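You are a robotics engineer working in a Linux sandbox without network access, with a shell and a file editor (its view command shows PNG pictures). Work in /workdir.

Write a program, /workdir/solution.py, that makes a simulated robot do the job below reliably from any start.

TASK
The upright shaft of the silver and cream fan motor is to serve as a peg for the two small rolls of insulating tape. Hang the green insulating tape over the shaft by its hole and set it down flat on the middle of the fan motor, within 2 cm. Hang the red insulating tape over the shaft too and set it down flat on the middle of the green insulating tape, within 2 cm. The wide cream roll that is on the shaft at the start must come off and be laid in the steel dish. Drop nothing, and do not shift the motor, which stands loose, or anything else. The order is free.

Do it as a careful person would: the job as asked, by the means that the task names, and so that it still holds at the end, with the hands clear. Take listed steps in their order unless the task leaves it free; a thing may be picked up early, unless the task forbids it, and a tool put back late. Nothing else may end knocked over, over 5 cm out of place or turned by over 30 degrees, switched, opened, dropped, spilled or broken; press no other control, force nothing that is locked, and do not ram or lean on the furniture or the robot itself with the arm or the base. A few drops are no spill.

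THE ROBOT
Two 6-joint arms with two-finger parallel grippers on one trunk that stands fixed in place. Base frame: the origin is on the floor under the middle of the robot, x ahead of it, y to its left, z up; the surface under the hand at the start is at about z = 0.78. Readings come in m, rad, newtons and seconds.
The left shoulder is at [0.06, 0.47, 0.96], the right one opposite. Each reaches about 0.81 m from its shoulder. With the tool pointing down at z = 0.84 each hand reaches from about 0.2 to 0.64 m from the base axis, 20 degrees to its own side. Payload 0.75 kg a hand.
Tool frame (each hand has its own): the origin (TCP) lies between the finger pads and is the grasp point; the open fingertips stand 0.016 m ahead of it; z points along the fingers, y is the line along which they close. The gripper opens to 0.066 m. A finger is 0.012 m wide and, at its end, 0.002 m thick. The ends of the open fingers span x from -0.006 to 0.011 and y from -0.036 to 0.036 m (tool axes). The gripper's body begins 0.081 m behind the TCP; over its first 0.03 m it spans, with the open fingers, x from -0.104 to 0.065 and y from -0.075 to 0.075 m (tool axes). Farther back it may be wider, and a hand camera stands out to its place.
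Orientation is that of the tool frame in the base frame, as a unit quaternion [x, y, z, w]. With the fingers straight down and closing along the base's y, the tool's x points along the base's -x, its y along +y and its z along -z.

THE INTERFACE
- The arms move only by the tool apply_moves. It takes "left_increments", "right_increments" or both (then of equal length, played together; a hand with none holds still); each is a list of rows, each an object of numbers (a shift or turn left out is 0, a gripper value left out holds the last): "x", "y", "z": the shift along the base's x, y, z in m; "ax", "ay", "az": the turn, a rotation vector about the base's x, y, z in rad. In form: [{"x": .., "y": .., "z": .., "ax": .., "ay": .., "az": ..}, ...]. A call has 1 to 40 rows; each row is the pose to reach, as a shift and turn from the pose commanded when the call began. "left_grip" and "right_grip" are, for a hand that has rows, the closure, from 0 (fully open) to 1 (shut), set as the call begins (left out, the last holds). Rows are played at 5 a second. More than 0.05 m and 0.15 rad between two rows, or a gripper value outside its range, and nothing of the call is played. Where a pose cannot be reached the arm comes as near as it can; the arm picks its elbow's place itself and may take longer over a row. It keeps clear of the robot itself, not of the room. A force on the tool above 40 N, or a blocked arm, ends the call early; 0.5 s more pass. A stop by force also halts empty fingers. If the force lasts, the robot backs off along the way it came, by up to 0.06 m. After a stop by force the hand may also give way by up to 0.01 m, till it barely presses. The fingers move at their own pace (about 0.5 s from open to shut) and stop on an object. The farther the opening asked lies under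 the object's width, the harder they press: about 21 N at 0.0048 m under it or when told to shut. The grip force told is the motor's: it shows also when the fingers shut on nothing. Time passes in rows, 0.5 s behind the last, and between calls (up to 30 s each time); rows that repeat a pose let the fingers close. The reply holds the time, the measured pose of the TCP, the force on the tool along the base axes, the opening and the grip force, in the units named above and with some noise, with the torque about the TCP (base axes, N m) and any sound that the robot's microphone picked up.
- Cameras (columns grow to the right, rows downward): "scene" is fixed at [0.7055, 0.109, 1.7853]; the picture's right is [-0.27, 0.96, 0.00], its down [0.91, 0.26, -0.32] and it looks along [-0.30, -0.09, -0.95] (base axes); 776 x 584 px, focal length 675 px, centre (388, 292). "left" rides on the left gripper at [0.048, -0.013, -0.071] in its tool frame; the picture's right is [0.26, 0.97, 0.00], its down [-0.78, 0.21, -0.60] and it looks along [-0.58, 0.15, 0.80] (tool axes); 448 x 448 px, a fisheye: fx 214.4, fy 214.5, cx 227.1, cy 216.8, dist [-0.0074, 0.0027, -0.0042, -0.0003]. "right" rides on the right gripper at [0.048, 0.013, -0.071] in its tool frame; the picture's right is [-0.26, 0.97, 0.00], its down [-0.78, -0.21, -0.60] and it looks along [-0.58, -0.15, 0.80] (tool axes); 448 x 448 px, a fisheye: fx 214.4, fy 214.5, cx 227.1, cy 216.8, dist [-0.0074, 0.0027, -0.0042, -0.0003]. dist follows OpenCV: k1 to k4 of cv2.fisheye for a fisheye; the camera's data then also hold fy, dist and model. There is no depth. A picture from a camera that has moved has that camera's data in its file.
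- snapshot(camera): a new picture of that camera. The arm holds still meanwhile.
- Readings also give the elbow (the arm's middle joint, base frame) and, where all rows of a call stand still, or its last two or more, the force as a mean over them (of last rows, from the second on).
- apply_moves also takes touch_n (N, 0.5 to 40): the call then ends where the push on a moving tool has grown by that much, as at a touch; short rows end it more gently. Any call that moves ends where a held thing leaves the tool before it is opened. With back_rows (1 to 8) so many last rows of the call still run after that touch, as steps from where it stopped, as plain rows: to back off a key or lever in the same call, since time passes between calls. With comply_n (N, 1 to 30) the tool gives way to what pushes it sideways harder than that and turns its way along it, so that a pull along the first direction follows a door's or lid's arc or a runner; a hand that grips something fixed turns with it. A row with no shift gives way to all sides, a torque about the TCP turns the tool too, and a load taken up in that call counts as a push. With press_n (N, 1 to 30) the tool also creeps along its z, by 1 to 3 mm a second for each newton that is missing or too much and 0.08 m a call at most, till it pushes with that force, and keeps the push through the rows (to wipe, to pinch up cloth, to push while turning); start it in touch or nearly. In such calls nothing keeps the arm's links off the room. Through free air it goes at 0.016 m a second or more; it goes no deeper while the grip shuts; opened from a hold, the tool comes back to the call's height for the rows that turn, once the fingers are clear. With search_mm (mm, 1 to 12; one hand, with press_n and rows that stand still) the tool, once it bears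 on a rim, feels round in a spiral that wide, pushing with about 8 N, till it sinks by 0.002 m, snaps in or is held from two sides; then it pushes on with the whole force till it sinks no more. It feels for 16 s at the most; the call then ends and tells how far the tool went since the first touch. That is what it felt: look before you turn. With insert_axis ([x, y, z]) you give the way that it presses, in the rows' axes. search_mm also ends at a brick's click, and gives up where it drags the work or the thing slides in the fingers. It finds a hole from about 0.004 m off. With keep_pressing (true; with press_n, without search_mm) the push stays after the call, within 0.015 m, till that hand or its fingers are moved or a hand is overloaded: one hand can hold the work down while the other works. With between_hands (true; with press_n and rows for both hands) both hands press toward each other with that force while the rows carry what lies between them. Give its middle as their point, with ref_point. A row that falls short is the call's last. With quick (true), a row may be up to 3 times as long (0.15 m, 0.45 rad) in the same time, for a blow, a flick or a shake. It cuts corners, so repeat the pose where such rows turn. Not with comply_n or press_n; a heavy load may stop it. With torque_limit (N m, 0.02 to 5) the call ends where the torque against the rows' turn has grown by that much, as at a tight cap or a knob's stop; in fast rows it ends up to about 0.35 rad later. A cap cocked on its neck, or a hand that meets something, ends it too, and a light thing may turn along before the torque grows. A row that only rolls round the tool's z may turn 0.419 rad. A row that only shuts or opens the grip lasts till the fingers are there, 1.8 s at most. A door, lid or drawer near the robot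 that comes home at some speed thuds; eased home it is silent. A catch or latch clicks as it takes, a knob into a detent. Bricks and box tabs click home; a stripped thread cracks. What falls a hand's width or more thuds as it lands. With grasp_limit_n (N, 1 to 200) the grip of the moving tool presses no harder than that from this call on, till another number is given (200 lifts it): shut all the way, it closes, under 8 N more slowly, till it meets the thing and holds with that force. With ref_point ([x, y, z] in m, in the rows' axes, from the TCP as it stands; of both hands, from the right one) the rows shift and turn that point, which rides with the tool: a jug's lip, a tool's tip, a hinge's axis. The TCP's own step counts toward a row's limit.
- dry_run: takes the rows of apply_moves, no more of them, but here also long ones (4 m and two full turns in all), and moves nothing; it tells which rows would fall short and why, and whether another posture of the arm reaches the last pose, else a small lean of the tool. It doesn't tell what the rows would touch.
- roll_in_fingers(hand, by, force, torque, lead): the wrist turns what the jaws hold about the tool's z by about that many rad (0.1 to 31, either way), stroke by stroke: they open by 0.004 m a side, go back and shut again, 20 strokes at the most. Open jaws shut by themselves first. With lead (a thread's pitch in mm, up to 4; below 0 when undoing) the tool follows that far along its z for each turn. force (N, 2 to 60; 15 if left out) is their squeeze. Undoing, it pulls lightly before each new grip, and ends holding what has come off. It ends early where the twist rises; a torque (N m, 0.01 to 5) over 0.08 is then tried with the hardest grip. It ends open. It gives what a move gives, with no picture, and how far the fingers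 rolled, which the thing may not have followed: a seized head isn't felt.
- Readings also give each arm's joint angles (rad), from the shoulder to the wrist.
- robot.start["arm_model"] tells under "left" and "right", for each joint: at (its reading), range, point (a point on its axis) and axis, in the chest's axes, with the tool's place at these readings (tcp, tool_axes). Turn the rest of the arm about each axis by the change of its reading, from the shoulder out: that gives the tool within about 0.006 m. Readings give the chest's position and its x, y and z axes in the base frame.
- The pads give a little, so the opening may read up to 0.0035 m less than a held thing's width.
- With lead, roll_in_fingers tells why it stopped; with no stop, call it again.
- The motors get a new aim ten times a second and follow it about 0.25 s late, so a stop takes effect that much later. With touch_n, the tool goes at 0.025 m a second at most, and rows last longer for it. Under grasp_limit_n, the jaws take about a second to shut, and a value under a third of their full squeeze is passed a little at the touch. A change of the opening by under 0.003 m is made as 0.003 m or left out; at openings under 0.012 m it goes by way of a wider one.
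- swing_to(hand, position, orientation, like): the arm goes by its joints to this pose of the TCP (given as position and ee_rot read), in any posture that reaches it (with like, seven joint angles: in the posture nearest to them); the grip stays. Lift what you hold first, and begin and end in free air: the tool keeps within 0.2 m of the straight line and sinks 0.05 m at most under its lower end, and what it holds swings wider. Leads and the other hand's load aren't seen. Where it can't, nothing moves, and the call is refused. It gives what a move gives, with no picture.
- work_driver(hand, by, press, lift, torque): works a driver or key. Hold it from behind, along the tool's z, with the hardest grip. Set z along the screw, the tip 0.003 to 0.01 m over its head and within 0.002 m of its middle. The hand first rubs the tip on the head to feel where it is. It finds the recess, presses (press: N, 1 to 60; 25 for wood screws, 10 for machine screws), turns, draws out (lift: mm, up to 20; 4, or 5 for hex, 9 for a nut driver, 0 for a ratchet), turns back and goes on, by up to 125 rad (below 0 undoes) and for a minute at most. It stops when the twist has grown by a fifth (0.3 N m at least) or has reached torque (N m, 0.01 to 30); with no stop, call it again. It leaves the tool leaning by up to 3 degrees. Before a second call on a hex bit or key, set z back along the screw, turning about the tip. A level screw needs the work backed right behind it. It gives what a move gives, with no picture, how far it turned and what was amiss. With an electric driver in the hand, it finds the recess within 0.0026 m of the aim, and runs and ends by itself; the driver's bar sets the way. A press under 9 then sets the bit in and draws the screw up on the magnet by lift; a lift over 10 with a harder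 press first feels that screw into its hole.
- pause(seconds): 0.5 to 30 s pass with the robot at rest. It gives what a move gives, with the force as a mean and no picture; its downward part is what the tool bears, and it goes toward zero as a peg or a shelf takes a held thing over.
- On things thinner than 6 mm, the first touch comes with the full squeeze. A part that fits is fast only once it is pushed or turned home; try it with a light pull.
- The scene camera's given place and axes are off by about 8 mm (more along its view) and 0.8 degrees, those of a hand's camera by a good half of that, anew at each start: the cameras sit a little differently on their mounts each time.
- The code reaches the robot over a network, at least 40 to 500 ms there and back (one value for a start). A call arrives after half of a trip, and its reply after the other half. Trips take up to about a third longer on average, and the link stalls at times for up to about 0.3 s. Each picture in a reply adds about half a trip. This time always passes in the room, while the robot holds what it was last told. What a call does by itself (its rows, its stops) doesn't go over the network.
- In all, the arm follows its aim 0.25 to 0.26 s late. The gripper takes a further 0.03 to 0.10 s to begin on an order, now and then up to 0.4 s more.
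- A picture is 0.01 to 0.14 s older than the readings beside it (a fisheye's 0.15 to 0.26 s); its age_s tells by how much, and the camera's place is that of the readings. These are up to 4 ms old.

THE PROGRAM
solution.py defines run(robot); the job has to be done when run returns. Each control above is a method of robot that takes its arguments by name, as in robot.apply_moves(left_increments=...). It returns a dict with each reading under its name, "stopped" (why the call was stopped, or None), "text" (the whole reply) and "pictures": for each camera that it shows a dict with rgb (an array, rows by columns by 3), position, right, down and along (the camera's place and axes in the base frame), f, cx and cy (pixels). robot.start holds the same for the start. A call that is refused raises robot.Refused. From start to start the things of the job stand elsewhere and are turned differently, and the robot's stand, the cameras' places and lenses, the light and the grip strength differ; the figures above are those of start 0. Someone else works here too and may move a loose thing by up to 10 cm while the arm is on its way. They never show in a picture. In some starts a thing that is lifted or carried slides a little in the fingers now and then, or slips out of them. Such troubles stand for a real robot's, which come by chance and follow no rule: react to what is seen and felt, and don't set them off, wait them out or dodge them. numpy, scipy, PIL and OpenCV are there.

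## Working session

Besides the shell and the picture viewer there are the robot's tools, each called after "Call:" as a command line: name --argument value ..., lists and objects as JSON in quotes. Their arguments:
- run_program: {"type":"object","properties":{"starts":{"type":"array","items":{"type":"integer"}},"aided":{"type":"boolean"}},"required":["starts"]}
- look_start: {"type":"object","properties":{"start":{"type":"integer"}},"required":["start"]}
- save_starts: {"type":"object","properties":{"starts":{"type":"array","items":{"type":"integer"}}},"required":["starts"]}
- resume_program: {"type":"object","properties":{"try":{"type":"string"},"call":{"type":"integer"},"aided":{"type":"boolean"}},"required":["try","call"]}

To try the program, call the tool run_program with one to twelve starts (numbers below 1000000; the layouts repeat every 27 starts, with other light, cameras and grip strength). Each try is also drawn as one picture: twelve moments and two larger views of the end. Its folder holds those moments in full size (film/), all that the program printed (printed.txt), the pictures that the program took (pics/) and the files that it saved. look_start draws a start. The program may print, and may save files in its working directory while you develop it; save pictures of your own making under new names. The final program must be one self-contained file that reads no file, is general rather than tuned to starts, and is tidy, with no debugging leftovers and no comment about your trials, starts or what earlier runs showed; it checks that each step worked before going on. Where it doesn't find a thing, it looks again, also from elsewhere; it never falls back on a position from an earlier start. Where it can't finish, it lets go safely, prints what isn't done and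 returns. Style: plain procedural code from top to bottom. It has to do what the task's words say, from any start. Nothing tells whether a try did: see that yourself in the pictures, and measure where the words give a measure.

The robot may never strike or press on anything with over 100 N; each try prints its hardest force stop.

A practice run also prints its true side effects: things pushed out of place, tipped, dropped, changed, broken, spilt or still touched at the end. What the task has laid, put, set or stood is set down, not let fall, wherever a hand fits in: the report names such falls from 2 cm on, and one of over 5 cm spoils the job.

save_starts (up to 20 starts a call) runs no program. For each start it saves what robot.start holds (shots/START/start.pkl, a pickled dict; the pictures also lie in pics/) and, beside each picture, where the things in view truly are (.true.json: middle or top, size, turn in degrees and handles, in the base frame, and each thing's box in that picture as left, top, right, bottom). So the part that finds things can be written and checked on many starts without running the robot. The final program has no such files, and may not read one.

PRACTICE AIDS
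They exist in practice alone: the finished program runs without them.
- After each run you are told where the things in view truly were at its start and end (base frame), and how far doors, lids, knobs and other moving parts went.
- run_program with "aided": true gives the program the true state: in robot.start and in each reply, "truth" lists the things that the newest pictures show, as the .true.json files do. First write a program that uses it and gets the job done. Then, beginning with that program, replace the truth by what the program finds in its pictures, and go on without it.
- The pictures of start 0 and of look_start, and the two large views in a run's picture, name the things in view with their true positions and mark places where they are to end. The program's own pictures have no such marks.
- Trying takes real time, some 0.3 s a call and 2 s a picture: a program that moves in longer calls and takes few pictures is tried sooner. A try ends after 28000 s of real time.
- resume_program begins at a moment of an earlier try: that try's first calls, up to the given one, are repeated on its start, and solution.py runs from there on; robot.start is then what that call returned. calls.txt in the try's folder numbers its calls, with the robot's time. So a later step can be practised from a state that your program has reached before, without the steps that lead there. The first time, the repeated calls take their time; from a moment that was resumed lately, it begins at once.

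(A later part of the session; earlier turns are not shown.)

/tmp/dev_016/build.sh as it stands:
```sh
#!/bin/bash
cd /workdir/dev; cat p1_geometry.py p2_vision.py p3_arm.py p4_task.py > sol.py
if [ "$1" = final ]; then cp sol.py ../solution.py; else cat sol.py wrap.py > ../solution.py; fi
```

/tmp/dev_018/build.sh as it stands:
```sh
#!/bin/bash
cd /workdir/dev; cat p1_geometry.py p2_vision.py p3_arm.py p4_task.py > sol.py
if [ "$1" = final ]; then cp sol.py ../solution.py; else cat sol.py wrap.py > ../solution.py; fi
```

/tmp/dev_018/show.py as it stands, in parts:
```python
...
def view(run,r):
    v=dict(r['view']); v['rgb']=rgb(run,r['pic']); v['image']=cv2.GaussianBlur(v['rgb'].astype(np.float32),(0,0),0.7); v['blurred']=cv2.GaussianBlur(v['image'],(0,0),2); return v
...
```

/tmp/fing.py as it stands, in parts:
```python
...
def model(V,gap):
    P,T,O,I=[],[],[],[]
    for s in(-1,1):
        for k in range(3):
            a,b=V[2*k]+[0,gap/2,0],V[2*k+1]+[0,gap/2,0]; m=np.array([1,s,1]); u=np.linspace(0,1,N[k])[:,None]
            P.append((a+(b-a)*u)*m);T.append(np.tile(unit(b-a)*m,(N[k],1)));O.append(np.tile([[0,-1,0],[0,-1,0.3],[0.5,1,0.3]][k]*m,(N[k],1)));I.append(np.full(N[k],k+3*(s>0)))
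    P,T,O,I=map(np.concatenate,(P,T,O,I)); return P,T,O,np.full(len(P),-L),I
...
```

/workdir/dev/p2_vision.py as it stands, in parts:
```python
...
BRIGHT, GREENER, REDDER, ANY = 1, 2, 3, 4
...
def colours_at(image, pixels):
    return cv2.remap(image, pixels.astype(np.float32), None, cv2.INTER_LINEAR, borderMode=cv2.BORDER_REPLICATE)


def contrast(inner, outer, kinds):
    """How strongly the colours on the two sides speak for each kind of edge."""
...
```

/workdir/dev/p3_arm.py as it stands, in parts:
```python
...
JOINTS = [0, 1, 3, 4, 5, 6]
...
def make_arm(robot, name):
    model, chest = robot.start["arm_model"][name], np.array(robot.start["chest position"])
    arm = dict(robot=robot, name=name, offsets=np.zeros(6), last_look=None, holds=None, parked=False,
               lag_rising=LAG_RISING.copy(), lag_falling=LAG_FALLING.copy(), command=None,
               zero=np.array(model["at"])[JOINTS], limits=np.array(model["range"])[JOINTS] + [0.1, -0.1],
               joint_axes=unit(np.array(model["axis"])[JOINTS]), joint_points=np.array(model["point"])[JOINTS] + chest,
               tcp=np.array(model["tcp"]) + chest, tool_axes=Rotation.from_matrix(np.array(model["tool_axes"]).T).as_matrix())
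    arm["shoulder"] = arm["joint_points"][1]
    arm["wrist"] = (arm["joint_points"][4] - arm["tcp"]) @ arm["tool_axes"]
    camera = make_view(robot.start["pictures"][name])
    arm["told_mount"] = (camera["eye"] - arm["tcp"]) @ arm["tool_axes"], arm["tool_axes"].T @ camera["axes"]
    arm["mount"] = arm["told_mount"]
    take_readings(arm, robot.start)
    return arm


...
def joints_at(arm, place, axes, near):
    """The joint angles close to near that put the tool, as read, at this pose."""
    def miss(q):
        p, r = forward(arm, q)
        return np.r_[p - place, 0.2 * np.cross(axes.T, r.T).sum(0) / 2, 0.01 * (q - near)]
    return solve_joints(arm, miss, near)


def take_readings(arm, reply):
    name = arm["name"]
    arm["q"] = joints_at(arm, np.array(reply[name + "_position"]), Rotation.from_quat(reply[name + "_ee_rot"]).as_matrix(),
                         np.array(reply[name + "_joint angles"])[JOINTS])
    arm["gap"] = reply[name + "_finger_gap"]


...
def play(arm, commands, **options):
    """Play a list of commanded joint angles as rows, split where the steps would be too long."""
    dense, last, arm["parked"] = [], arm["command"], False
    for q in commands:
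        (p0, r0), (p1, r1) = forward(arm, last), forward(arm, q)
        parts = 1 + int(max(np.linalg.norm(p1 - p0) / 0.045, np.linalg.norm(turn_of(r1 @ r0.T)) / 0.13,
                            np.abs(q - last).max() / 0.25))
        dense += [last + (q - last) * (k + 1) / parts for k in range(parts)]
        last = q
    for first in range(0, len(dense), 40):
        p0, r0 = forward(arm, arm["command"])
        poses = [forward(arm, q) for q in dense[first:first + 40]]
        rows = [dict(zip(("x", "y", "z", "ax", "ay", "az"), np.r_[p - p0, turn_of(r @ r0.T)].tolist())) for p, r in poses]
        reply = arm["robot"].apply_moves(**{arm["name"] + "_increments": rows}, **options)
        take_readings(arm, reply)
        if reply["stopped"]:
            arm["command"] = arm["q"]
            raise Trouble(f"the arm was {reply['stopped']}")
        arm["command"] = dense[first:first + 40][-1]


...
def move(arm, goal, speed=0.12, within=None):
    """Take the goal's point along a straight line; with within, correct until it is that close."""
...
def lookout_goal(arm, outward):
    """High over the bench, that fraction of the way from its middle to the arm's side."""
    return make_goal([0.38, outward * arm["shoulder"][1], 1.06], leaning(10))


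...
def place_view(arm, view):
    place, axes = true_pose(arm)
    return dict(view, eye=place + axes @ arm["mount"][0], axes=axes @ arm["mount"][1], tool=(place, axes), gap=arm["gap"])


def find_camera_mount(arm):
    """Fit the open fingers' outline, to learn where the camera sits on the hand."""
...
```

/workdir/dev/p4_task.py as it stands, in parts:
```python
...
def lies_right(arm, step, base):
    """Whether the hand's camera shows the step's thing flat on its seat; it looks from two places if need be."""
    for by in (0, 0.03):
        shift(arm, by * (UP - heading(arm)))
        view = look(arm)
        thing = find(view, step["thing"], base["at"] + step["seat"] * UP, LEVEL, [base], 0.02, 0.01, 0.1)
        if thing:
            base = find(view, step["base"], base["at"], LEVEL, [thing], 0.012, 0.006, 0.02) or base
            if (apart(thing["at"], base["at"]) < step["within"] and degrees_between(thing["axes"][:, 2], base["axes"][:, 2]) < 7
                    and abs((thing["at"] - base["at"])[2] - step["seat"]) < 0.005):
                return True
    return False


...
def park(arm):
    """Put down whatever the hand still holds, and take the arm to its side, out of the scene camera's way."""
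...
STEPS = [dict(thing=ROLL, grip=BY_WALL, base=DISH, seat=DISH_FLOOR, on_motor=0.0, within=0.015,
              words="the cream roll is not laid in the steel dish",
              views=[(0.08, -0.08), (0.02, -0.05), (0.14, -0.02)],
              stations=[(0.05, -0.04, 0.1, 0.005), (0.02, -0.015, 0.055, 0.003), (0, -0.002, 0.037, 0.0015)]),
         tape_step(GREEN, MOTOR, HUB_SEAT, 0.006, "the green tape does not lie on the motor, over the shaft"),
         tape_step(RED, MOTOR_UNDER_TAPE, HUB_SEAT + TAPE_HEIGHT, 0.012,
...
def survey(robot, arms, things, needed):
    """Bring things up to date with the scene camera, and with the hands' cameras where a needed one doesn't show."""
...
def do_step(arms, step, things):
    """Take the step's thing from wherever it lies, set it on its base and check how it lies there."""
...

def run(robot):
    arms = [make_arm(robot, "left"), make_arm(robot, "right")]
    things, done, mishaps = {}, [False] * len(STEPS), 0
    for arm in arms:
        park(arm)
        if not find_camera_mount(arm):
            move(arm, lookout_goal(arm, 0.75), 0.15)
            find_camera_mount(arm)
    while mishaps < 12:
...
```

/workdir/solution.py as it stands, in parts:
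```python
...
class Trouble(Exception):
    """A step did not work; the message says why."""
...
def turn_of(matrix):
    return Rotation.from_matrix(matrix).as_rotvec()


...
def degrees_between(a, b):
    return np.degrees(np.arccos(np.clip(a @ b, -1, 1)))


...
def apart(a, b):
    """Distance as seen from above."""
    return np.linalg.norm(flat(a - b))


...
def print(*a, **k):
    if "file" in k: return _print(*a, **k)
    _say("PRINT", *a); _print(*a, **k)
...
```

```bash
cd /workdir; sed -n 84,160p dev/p4_task.py; cat dev/p1_geometry.py
```

```text
def hand_balls(gap):
    """Balls (x, y, z, radius in the tool frame) that cover the fingers, the cameras and the wrist."""
    half = [(0.004, gap / 2 + 0.002, 0.01, 0.006), (0, gap / 2 + 0.009, -0.015, 0.014), (0, gap / 2 + 0.017, -0.045, 0.024),
            (0.012, 0.058, -0.094, 0.023), (-0.012, 0.058, -0.094, 0.023),
            (0.05, 0.013, -0.08, 0.025), (-0.08, 0, -0.1, 0.035),
            (0, 0, -0.11, 0.045), (0, 0, -0.16, 0.04), (0, 0, -0.2, 0.04)]
    return np.vstack([half, np.multiply(half, [1, -1, 1, 1])])


def free_room(arm, q, gap, posts):
    """The least distance between the hand and the robot's stand or any of the posts (place of the top, radius)."""
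    place, axes = true_pose(arm, q)
    balls = hand_balls(gap)
    centres = place + balls[:, :3] @ axes.T
    beyond = [(centres[:, 0] - STAND_FRONT, centres[:, 2] - STAND_TOP)]
    beyond += [(np.linalg.norm(flat(centres - top), axis=1) - radius, centres[:, 2] - top[2]) for top, radius in posts]
    return np.min(np.linalg.norm(np.maximum(beyond, 0), axis=1) - balls[:, 3])


def reaching(arm, goal):
    """The joint angles for a goal, and how far that stretches the arm (1 where it is straight or falls short)."""
    way = goal["at"] - arm["shoulder"]
    q = np.array([np.arctan2(way[1], way[0]) * arm["joint_axes"][0, 2], 0.0, 1.6, 0.0, 0.9, 0.0])
    for part in (dict(goal, at=flat(goal["at"]) + TRAVEL_Z * UP), goal):
        q = joints_for(arm, part, q, 20)
    place, axes = true_pose(arm, q)
    stretch = np.linalg.norm(place + axes @ arm["wrist"] - arm["shoulder"]) / ARM_LENGTH
    return q, stretch if np.linalg.norm(goal_miss(arm, goal, q)) < 0.015 else 1.0


def room_on_the_way(arm, grip, thing, obstacles):
    """The least free room at the grip's stations (what the thing lies on is no obstacle); below 0 if out of reach."""
    posts = [(other["at"] + top * UP, radius) for other in obstacles for _, radius, _, top in other["shape"]["solids"]]
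    posts = [(top, radius) for top, radius in posts if apart(top, thing["at"]) > radius or top[2] > thing["at"][2] + 0.04]
    room = np.inf
    for back, high, _ in grip["stations"][::-1]:
        if room > 0:
            q, stretch = reaching(arm, grip_goal(grip, thing, back, high))
            room = min(room, free_room(arm, q, grip["opening"], posts)) if stretch < 0.98 else -1
    return room


def choose_grip(arms, grip, thing, seat, obstacles):
    """The plainest arm, lean and swing that reach the thing and its seat, and leave the hand enough room."""
    best, carried = (0, None, None), [dict(at=flat(at) + CARRY_Z * UP, axes=LEVEL) for at in (thing["at"], seat)]
    for arm in sorted(arms, key=lambda arm: apart(thing["at"], arm["shoulder"])):
        costs = {}
        for lean in LEANS:
            stretch = max(reaching(arm, grip_goal(dict(grip, side=1, lean=lean, swing=0), held))[1] for held in carried)
            if stretch < 0.98:
                costs[lean] = abs(lean - 37) + 400 * max(0, stretch - 0.93)
        for swing, side, lean in product(SWINGS, grip["sides"], sorted(costs, key=costs.get)[:4]):
            chosen = dict(grip, side=side, lean=lean, swing=swing)
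            room = room_on_the_way(arm, chosen, thing, obstacles)
            if room > grip["room"]:
                return arm, chosen
            if room > best[0]:
                best = (room, arm, chosen)
    if not best[1]:
        raise Trouble("no hand can take it where it lies")
    return best[1:]


# ---------------------------------------------------------------- taking and placing

def rise(arm, z):
    """Take the fingers straight up to z; where the arm is too short for that, lean them forward on the way."""
    here = where_now(arm, dict(point=PAD))
    if z > here["at"][2] + 0.005:
        goal = dict(here, at=flat(here["at"]) + z * UP)
        move(arm, goal if joints_for(arm, goal, arm["q"])[2] > ELBOW_LEAST + 0.05 else dict(goal, up=leaning(60)), 0.08)


def go_over(arm, grip, thing, z):
    """Go to the grip's first station from above, and find the thing from there."""
"""Lay the cream roll in the steel dish, then stack the green and the red tape on the motor's shaft.

The scene camera tells roughly where things are. All fine work goes by the hand cameras: the outline
of each round thing is fitted in the picture, which gives its place relative to the fingers. The same
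fits tell how far the arm's joints truly stand from their readings.
"""
from itertools import product

import cv2
import numpy as np
from scipy.spatial.transform import Rotation

UP = np.array([0.0, 0.0, 1.0])
LEVEL = np.eye(3)
TABLE_Z = 0.78
OPEN = 0.066


class Trouble(Exception):
    """A step did not work; the message says why."""


class Unsteady(Trouble):
    """The held thing has to be set down and gripped anew."""


# ---------------------------------------------------------------- geometry

def unit(v):
    return v / np.maximum(np.linalg.norm(v, axis=-1, keepdims=True), 1e-12)


def turn(rotation_vector):
    return cv2.Rodrigues(np.asarray(rotation_vector, float))[0]


def turn_of(matrix):
    return Rotation.from_matrix(matrix).as_rotvec()


def turn_onto(a, b):
    """The smallest rotation that takes the unit vector a to b."""
    cross = np.cross(a, b)
    return turn(unit(cross) * np.arctan2(np.linalg.norm(cross), a @ b))


def degrees_between(a, b):
    return np.degrees(np.arccos(np.clip(a @ b, -1, 1)))


def flat(v):
    return v * [1.0, 1.0, 0.0]


def apart(a, b):
    """Distance as seen from above."""
    return np.linalg.norm(flat(a - b))


def jacobian(function, x):
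    here = function(x)
    return here, np.stack([(function(x + 1e-6 * e) - here) / 1e-6 for e in np.eye(len(x))], 1)
```

```bash
cd /workdir; cat dev/p2_vision.py
```

```text
# ---------------------------------------------------------------- what the things look like
# An edge is known by what is greater on its inner side (a minus sign: on its outer side).
BRIGHT, GREENER, REDDER, ANY = 1, 2, 3, 4
CHANNELS = np.array([[0, 0, 0], [0.33, 0.34, 0.33], [-1, 1, 0], [0.5, -0.5, 0], [0, 0, 0]], np.float32)

# Shapes stand on z = 0 around the z axis.
#   rings:  radius, z, the way its wall faces (1 out, -1 in), the way its face looks (1 up, -1 down),
#           edge kind where only one of the two is seen, edge kind where both are
#   sides:  radius, lower z, upper z, edge kind
#   solids: inner radius, outer radius, lower z, upper z
TAPE_RADIUS, TAPE_HEIGHT = 0.031, 0.019
ROLL_HOLE, ROLL_RADIUS, ROLL_HEIGHT = 0.038, 0.056, 0.025
DISH_FLOOR, DISH_HEIGHT, DISH_Z = 0.014, 0.042, 0.782
MOTOR_Z, HUB_SEAT, SHAFT_TOP, SHAFT_RADIUS = 0.852, 0.0105, 0.106, 0.0063


def tape_shape(name, colour):
    return dict(name=name, radius=TAPE_RADIUS,
                rings=[(TAPE_RADIUS, 0, 1, -1, colour, 0), (TAPE_RADIUS, TAPE_HEIGHT, 1, 1, colour, BRIGHT),
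                       (0.0209, TAPE_HEIGHT, 0, 1, -colour, 0)],
                sides=[(TAPE_RADIUS, 0.002, 0.017, colour)],
                solids=[(0.017, TAPE_RADIUS, 0, TAPE_HEIGHT)])


GREEN = tape_shape("green tape", GREENER)
RED = tape_shape("red tape", REDDER)
ROLL = dict(name="cream roll", radius=ROLL_RADIUS,
            rings=[(ROLL_RADIUS, ROLL_HEIGHT, 1, 1, ANY, BRIGHT), (ROLL_HOLE, ROLL_HEIGHT, -1, 1, -BRIGHT, -BRIGHT),
                   (ROLL_RADIUS, 0, 1, -1, ANY, 0)],
            sides=[(ROLL_RADIUS, 0.003, 0.022, ANY)],
            solids=[(ROLL_HOLE, ROLL_RADIUS, 0, ROLL_HEIGHT)])
DISH = dict(name="steel dish", radius=0.074,
            rings=[(0.074, DISH_HEIGHT, 1, 1, ANY, ANY), (0.062, DISH_FLOOR, 0, 1, ANY, 0)],
            sides=[],
            solids=[(0.071, 0.074, 0.036, DISH_HEIGHT), (0.067, 0.071, 0.026, 0.038)])
MOTOR = dict(name="fan motor", radius=0.0793,
             rings=[(0.0793, -0.014, 1, 1, ANY, BRIGHT), (0.0478, -0.0065, 1, 1, 0, -BRIGHT),
                    (0.022, 0.002, 1, 1, 0, -BRIGHT), (0.0192, 0.007, 1, 1, 0, BRIGHT),
                    (0.0076, 0.0075, 1, 1, 0, -BRIGHT)],
             sides=[(SHAFT_RADIUS, 0.014, SHAFT_TOP - 0.003, ANY)],
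             solids=[(-1, 0.079, -0.072, -0.015), (-1, 0.043, -0.072, -0.001), (-1, 0.017, -0.072, 0.006),
                     (-1, SHAFT_RADIUS, 0, SHAFT_TOP)])
MOTOR_UNDER_TAPE = dict(MOTOR, solids=MOTOR["solids"] + [(-1, TAPE_RADIUS + 0.004, 0, HUB_SEAT + TAPE_HEIGHT)])

# A finger's outline in the tool frame (y counted from the pad): from, to, outward direction, points.
FINGER_EDGES = [((-0.0020, 0.0004, 0.012), (-0.0211, 0.0058, -0.040), (0, -1, 0), 20),
                ((0.0010, 0.0001, 0.016), (0.0075, 0.0, 0.0162), (0, -1, 0.3), 6),
                ((0.0098, 0.0029, 0.014), (0.0155, 0.0160, -0.015), (0.5, 1, 0.3), 14)]


# ---------------------------------------------------------------- fitting shapes to pictures

def make_view(picture):
    view = {key: picture[key] for key in ("f", "fy", "cx", "cy", "dist") if key in picture}
    view["eye"] = np.array(picture["position"], float)
    view["axes"] = Rotation.from_matrix(np.array([picture["right"], picture["down"], picture["along"]]).T).as_matrix()
    view["image"] = cv2.GaussianBlur(picture["rgb"].astype(np.float32), (0, 0), 0.7)
    view["blurred"] = cv2.GaussianBlur(view["image"], (0, 0), 2)
    return view


def project(view, points):
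    local = (points - view["eye"]) @ view["axes"]
    if "dist" in view:
        radius = np.hypot(local[..., 0], local[..., 1])
        angle = np.arctan2(radius, local[..., 2])
        scale = angle * np.polyval([*view["dist"][::-1], 1], angle ** 2) / np.maximum(radius, 1e-9)
    else:
        scale = 1 / np.maximum(local[..., 2], 1e-3)
    return np.stack([view["cx"] + view["f"] * scale * local[..., 0],
                     view["cy"] + view.get("fy", view["f"]) * scale * local[..., 1]], -1) - 0.5


def in_picture(view, pixels):
    height, width = view["image"].shape[:2]
    u, v = pixels[..., 0], pixels[..., 1]
    inside = (u > 3) & (u < width - 4) & (v > 3) & (v < height - 4)
    if "dist" in view:
        inside &= np.hypot(u - view["cx"], v - view["cy"]) < width / 2
    return inside


def colours_at(image, pixels):
    return cv2.remap(image, pixels.astype(np.float32), None, cv2.INTER_LINEAR, borderMode=cv2.BORDER_REPLICATE)


def contrast(inner, outer, kinds):
    """How strongly the colours on the two sides speak for each kind of edge."""
    weights = CHANNELS[np.abs(kinds)] * np.sign(kinds)[:, None].astype(np.float32)
    inner_named, outer_named = (np.einsum("...nc,nc->...n", side, weights) for side in (inner, outer))
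    inner_light, outer_light = inner @ CHANNELS[BRIGHT], outer @ CHANNELS[BRIGHT]
    step = np.diff(inner - outer, axis=-1)
    any_step = np.sqrt((inner_light - outer_light) ** 2 + step[..., 0] ** 2 + step[..., 1] ** 2)
    # In shade a colour is faint: there any step counts, provided that the hue changes the right way.
    hue = np.clip(8 * (inner_named / (inner_light + 20) - outer_named / (outer_light + 20)) - 0.3, 0, 1)
    named = inner_named - outer_named
    return np.where(kinds == ANY, any_step, np.where(np.abs(kinds) == BRIGHT, named, np.where(hue > 0, hue * any_step, named)))


def sight_lines(points, eye):
    """Points on the way from each point to the eye, closest together at the start."""
    fractions = np.linspace(0.08, 1, 120) ** 2 * min(1, 0.35 / np.linalg.norm(points.mean(0) - eye))
    return points[:, None] + (eye - points)[:, None] * fractions[:, None]


def in_solids(points, solids, grow):
    radius, z = np.hypot(points[..., 0], points[..., 1]), points[..., 2]
    inside = np.zeros(z.shape, bool)
    for inner, outer, low, high in solids:
        inside |= (radius > inner - grow) & (radius < outer + grow) & (z > low - grow) & (z < high + grow)
    return inside


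def in_fingers(points, gap, grow):
    x, out, back = points[..., 0], np.abs(points[..., 1]) - gap / 2, 0.016 - points[..., 2]
    return ((back > -grow) & (back < 0.085) & (x > -0.0006 - 0.37 * back - grow) & (x < 0.0095 + 0.26 * back + grow)
            & (out > 0.1 * back - grow) & (out < 0.002 + 0.45 * back + grow))


def hidden(view, points, others):
    """Which points lie behind the fingers or behind other things that were found in this view."""
    lines = sight_lines(points, view["eye"])
    covered = np.zeros(lines.shape[:2], bool)
    if "tool" in view:
        covered |= in_fingers((lines - view["tool"][0]) @ view["tool"][1], view["gap"], 0.0015)
    for other in others:
        covered |= in_solids((lines - other["at"]) @ other["axes"], other["shape"]["solids"], 0.0007) \
            & (np.arange(lines.shape[1]) > 10)
    return covered.any(1)


def outline(shape, eye, count=72):
    """Points on the edges seen from eye (in the shape's frame): place, tangent, outward direction, kind."""
    if "edges" in shape:
        return shape["edges"]
    angles = np.arange(count) * 2 * np.pi / count
    radial = np.stack([np.cos(angles), np.sin(angles), 0 * angles], -1)
    parts = []
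    for radius, z, wall, face, if_one, if_both in shape["rings"]:
        points = radial * radius + z * UP
        steepness = unit(eye - points)[:, 2] * face
        wall_seen, face_seen = np.sum((eye - points) * radial, -1) * wall > 0, steepness > (0 if wall > 0 else 0.17)
        kinds = np.where(wall_seen & face_seen, if_both, np.where(wall_seen | face_seen, if_one, 0))
        parts.append((points, np.cross(UP, radial), radial, kinds))
    distance = np.hypot(eye[0], eye[1])
    for radius, low, high, kind in shape["sides"]:
        if distance > 1.2 * radius:
            heights = np.linspace(low, high, max(3, int((high - low) * count / 0.2)))
            for side in (-1, 1):
                angle = np.arctan2(eye[1], eye[0]) + side * np.arccos(radius / distance)
                outward = np.tile([np.cos(angle), np.sin(angle), 0], (len(heights), 1))
                parts.append((outward * radius + heights[:, None] * UP, 0 * outward + UP, outward,
                              np.full(len(heights), kind)))
    points, tangents, outward, kinds = map(np.concatenate, zip(*parts))
    seen = (kinds != 0) & ~in_solids(sight_lines(points, eye), shape["solids"], -0.0005).any(1)
    return points[seen], tangents[seen], outward[seen], kinds[seen]


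def edges_in_view(view, shape, at, axes, others, count=72):
    """The shape's visible edge points: place, pixel, outward normal in the picture, kind."""
    points, tangents, outward, kinds = outline(shape, (view["eye"] - at) @ axes, count)
    points = points @ axes.T + at
    pixels = project(view, points)
    normals = unit(project(view, points + 1e-4 * tangents @ axes.T) - pixels)[:, ::-1] * [1, -1]
    normals *= np.sign(np.sum(normals * (project(view, points + 1e-4 * outward @ axes.T) - pixels), -1))[:, None]
    seen = ~hidden(view, points, others)
    return points[seen], pixels[seen], normals[seen], kinds[seen]


def nearest_edges(view, pixels, normals, kinds, reach):
    """For each point, the shift along its normal to the best edge nearby, and that edge's strength."""
    shifts = np.arange(-reach - 1.5, reach + 1.6, 0.5)
    colours = colours_at(view["image"], pixels + shifts[:, None, None] * normals)
    strength, shifts = contrast(colours[:-6], colours[6:], kinds), shifts[3:-3]
    peaks = np.zeros(strength.shape, bool)
    peaks[1:-1] = (strength[1:-1] >= strength[:-2]) & (strength[1:-1] > strength[2:]) & (strength[1:-1] > 0)
    merit = np.sqrt(strength * peaks + 0.0) * np.exp(-0.5 * (shifts[:, None] / reach) ** 2)
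    best, each = np.clip(merit.argmax(0), 1, len(shifts) - 2), np.arange(len(pixels))
    before, peak, after = strength[best - 1, each], strength[best, each], strength[best + 1, each]
    shift = shifts[best] + 0.25 * (before - after) / np.minimum(before - 2 * peak + after, -1e-6)
    return shift * peaks[best, each], peak * peaks[best, each]


def fit_shape(view, shape, at, expected_at, expected_axes, doubt, others):
    """Move the shape from at until its edges lie on the picture's. None if too little of it shows."""
    axes, trust = expected_axes, 1 / np.square(doubt)
    for reach in (6, 4, 3, 2, 2):
        points, pixels, normals, kinds = edges_in_view(view, shape, at, axes, others)
        inside = in_picture(view, pixels)
        if inside.sum() < 20:
            return None
        points, pixels, normals, kinds = points[inside], pixels[inside], normals[inside], kinds[inside]
        shift, strength = nearest_edges(view, pixels, normals, kinds, reach)
        slope = np.stack([np.sum((project(view, points + 1e-5 * e) - pixels) * normals, -1) / 1e-5 for e in LEVEL], -1)
        slope = np.hstack([slope, np.cross(points - at, slope)])
        so_far = np.r_[at - expected_at, turn_of(axes @ expected_axes.T)]
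        clear, step = np.clip((strength - 4) / 12, 0, 1), np.zeros(6)
        for slack in reach / np.arange(1, 5):
            weight = clear / (1 + ((shift - slope @ step) / slack) ** 2) ** 2
            information = slope.T @ (slope * weight[:, None]) + np.diag(trust)
            step = np.linalg.solve(information, slope.T @ (weight * shift) - trust * so_far)
        at, axes = at + step[:3], turn(step[3:]) @ axes
    agree = clear * (np.abs(shift - slope @ step) < 1)
    wanted = max(len(agree), 40 if "dist" in view else max(90, 0.8 * len(inside)))
    return dict(shape=shape, at=at, axes=axes, match=agree.sum() / wanted,
                spread=np.sqrt(np.diag(np.linalg.inv(information))))


def grid(*ranges):
    return np.stack(np.meshgrid(*ranges), -1).reshape(-1, len(ranges))


def rough_scores(view, shape, at, axes, shifts, others):
    """How well the shape's edges agree with the blurred picture at each of the shifted places."""
    points, _, normals, kinds = edges_in_view(view, shape, at, axes, others, 36)
    if len(points) < 8:
        return np.zeros(len(shifts))
    pixels = project(view, points + shifts[:, None])
    across, along = (contrast(colours_at(view["blurred"], pixels - way), colours_at(view["blurred"], pixels + way), kinds)
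                     for way in (2 * normals, normals[:, ::-1] * [2, -2]))
    return np.sum(np.tanh((across - np.abs(along)) / 20) * in_picture(view, pixels), -1) / np.sqrt(len(points))


def best_of(fits, least=0.5):
    return max((fit for fit in fits if fit and fit["match"] > least), key=lambda fit: fit["match"], default=None)


def find(view, shape, at, axes=LEVEL, others=(), reach=0.008, rise=0.004, lean=0.1):
    """Find the shape within reach of at, and within rise above or below it. None if it is not there."""
    distance = np.linalg.norm(at - view["eye"])
    count = int(np.ceil(reach / (0.1 * distance)))
    half, levels = reach / count, int(rise / (0.04 * distance)) if distance < 0.6 else 0
    within = np.arange(-half, half, 2.5 * distance / view["f"])
    shifts = grid(within, within, np.arange(-levels, levels + 1) * rise / max(levels, 1))
    tiles = at + grid(*[np.linspace(half - reach, reach - half, count)] * 2, [0])
    scores = np.concatenate([rough_scores(view, shape, tile, axes, shifts, others) for tile in tiles])
    places = (tiles[:, None] + shifts).reshape(-1, 3)
    # Guesses that differ neither in their place in the picture nor in their size count as one.
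    looks, guesses = np.c_[project(view, places), 100 * np.log(np.linalg.norm(places - view["eye"], axis=1))], [at]
    for _ in range(3 + count + levels):
        guesses.append(places[scores.argmax()])
        scores[np.linalg.norm(looks - looks[scores.argmax()], axis=1) < 6] = -np.inf
    doubt = (reach / 2, reach / 2, rise / 2, lean, lean, lean)
    fits = [fit_shape(view, shape, guess, at, axes, doubt, others) for guess in guesses]
    return best_of(fit for fit in fits if fit and abs(fit["at"][2] - at[2]) < 1.5 * rise + 0.003)
```

```bash
cd /workdir; python - <<'EOF'
p='dev/p4_task.py'
s=open(p).read()
old=s[s.index("def run(robot):"):]
new='''def get_ready(arm):
    """Learn where the hand's camera sits; if the fingers don't show well at the side, then over the bench."""
    if not find_camera_mount(arm):
        move(arm, lookout_goal(arm, 0.75), 0.15)
        find_camera_mount(arm)
        park(arm)
    arm["ready"] = True


def clear_away(arm):
    for _ in range(3):
        try:
            return park(arm)
        except (Trouble, arm["robot"].Refused) as trouble:
            print(f"The {arm['name']} hand is held up on its way out, because {trouble}.")
    print(f"Not done: the {arm['name']} hand is not clear of the work.")


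def run(robot):
    arms = [make_arm(robot, "left"), make_arm(robot, "right")]
    things, done, mishaps = {}, [False] * len(STEPS), 0
    while mishaps < 12:
        try:
            for arm in arms:
                park(arm)
                if not arm["ready"]:
                    get_ready(arm)
            step = None if all(done) else STEPS[done.index(False)]
            seen = survey(robot, arms, things, [step["thing"]["name"], step["base"]["name"]] if step else [])
            for k, earlier in enumerate(STEPS):
                thing = seen.get(earlier["thing"]["name"])
                if done[k] and thing and thing["on"] != earlier["base"]["name"]:
                    done[k] = False
                    raise Trouble(earlier["words"] + " any more")
            if not step:
                break
            do_step(arms, step, things)
            done[done.index(False)] = True
        except (Trouble, robot.Refused) as trouble:
            print(f"Starting the step afresh, because {trouble}.")
            mishaps += 1
    for arm in arms:
        clear_away(arm)
    for step, is_done in zip(STEPS, done):
        if not is_done:
            print(f"Not done: {step['words']}.")
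    if all(done):
        print("Done: the cream roll lies in the dish, the green tape on the motor and the red tape on the green one.")
'''
s=s.replace(old,new)
open(p,'w').write(s)
p='dev/p3_arm.py'
s=open(p).read()
s=s.replace("holds=None, parked=False,\n","holds=None, parked=False, ready=False,\n")
open(p,'w').write(s)
EOF
dev/build.sh; python -c "import ast;ast.parse(open('solution.py').read())"; awk 'length>120{print FILENAME": "FNR": "length}' dev/p*.py
```

```text
dev/p2_vision.py: 97: 127
dev/p2_vision.py: 219: 122
dev/p3_arm.py: 18: 126
dev/p3_arm.py: 61: 123
dev/p3_arm.py: 127: 122
dev/p3_arm.py: 213: 122
dev/p4_task.py: 88: 124
dev/p4_task.py: 119: 122
dev/p4_task.py: 275: 128
```

```bash
cd /workdir; python - <<'EOF'
def sub(p, a, b):
    s=open(p).read(); assert s.count(a)==1, (p,a); open(p,'w').write(s.replace(a,b))
sub('dev/p2_vision.py','''    return np.where(kinds == ANY, any_step, np.where(np.abs(kinds) == BRIGHT, named, np.where(hue > 0, hue * any_step, named)))
''','''    return np.where(kinds == ANY, any_step, np.where((np.abs(kinds) != BRIGHT) & (hue > 0), hue * any_step, named))
''')
sub('dev/p2_vision.py','''    across, along = (contrast(colours_at(view["blurred"], pixels - way), colours_at(view["blurred"], pixels + way), kinds)
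''','''    image = view["blurred"]
    across, along = (contrast(colours_at(image, pixels - way), colours_at(image, pixels + way), kinds)
''')
sub('dev/p3_arm.py','''               tcp=np.array(model["tcp"]) + chest, tool_axes=Rotation.from_matrix(np.array(model["tool_axes"]).T).as_matrix())
''','''               tcp=np.array(model["tcp"]) + chest,
               tool_axes=Rotation.from_matrix(np.array(model["tool_axes"]).T).as_matrix())
''')
sub('dev/p3_arm.py','''    arm["q"] = joints_at(arm, np.array(reply[name + "_position"]), Rotation.from_quat(reply[name + "_ee_rot"]).as_matrix(),
                         np.array(reply[name + "_joint angles"])[JOINTS])
''','''    place, axes = np.array(reply[name + "_position"]), Rotation.from_quat(reply[name + "_ee_rot"]).as_matrix()
    arm["q"] = joints_at(arm, place, axes, np.array(reply[name + "_joint angles"])[JOINTS])
''')
sub('dev/p3_arm.py','''        rows = [dict(zip(("x", "y", "z", "ax", "ay", "az"), np.r_[p - p0, turn_of(r @ r0.T)].tolist())) for p, r in poses]
''','''        rows = [dict(zip(("x", "y", "z", "ax", "ay", "az"), np.r_[p - p0, turn_of(r @ r0.T)].tolist()))
                for p, r in poses]
''')
sub('dev/p3_arm.py','''    return dict(view, eye=place + axes @ arm["mount"][0], axes=axes @ arm["mount"][1], tool=(place, axes), gap=arm["gap"])
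''','''    return dict(view, eye=place + axes @ arm["mount"][0], axes=axes @ arm["mount"][1],
                tool=(place, axes), gap=arm["gap"])
''')
sub('dev/p4_task.py','''    half = [(0.004, gap / 2 + 0.002, 0.01, 0.006), (0, gap / 2 + 0.009, -0.015, 0.014), (0, gap / 2 + 0.017, -0.045, 0.024),
            (0.012, 0.058, -0.094, 0.023), (-0.012, 0.058, -0.094, 0.023),
''','''    half = [(0.004, gap / 2 + 0.002, 0.01, 0.006), (0, gap / 2 + 0.009, -0.015, 0.014),
            (0, gap / 2 + 0.017, -0.045, 0.024), (0.012, 0.058, -0.094, 0.023), (-0.012, 0.058, -0.094, 0.023),
''')
sub('dev/p4_task.py','''    posts = [(top, radius) for top, radius in posts if apart(top, thing["at"]) > radius or top[2] > thing["at"][2] + 0.04]
''','''    posts = [(top, radius) for top, radius in posts
             if apart(top, thing["at"]) > radius or top[2] > thing["at"][2] + 0.04]
''')
sub('dev/p4_task.py','''            if (apart(thing["at"], base["at"]) < step["within"] and degrees_between(thing["axes"][:, 2], base["axes"][:, 2]) < 7
                    and abs((thing["at"] - base["at"])[2] - step["seat"]) < 0.005):
''','''            if (apart(thing["at"], base["at"]) < step["within"]
                    and degrees_between(thing["axes"][:, 2], base["axes"][:, 2]) < 7
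                    and abs((thing["at"] - base["at"])[2] - step["seat"]) < 0.005):
''')
EOF
dev/build.sh; python -c "import ast;ast.parse(open('solution.py').read())"; awk 'length>120{print FILENAME": "FNR": "length}' dev/p*.py; cat dev/summ.py
```

```text
"""summ.py prefix : compact summary of runs"""
import sys,glob,re,pickle,numpy as np
sys.path.insert(0,'/workdir/dev')
for d in sorted(sum([glob.glob(f'/workdir/runs/{p}_start*') for p in sys.argv[1:]],[]),key=lambda d:(d.split('/')[-1][:3],int(d.split('start')[-1]))):
    try: L=open(d+'/log.txt').read().split('\n'); R=pickle.load(open(d+'/rec.pkl','rb'))[0]
    except Exception as e: print(d,'no log'); continue
    ev=[]
    for l in L:
        if 'GRIP' in l: m=re.search(r"GRIP (\w).*'lean': (\d+), 'swing': (-?\d+)",l); ev.append('%s%s/%s'%m.groups()+('m' if "'side': -1" in l else ''))
        elif 'PRINT' in l and 'Done' not in l: ev.append('[%s %s]'%(l.split()[0],l.split('PRINT')[1].replace('Starting the step afresh, because','A:').replace('Trying again, because','T:').strip()[:70]))
        elif 'SOUND' in l or 'Traceback' in l or 'mount False' in l: ev.append('<%s>'%l.strip()[:110])
    low={}; slides=[]; last=None
    for r in R:
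        f=r['fit']
        if not f: continue
        hand='tool' in r['view']; held=hand and len(r['args'][2])==3 and r['args'][2][2]>=0.2
        if hand and not held and r['args'][2][:1]==(0.04,): continue
        k=('H' if held else 'h' if hand else 's')+r['name'][0]
        if k not in low or f['match']<low[k][0]: low[k]=(f['match'],r['n'])
        if held:
            dd=np.linalg.norm(f['at']-r['args'][0]); a=np.degrees(np.arccos(min(1,f['axes'][:,2]@r['args'][1][:,2])))
            if dd>0.007 or a>5: slides.append('#%d%s %.0fmm %.0fd'%(r['n'],r['name'][0],dd*1000,a))
    print(d.split('/')[-1],L[-2].split()[0],'calls',' '.join(ev),'| low',' '.join('%s%.2f#%d'%(k,*v) for k,v in sorted(low.items()) if v[0]<0.62),'| slides',', '.join(slides))
```

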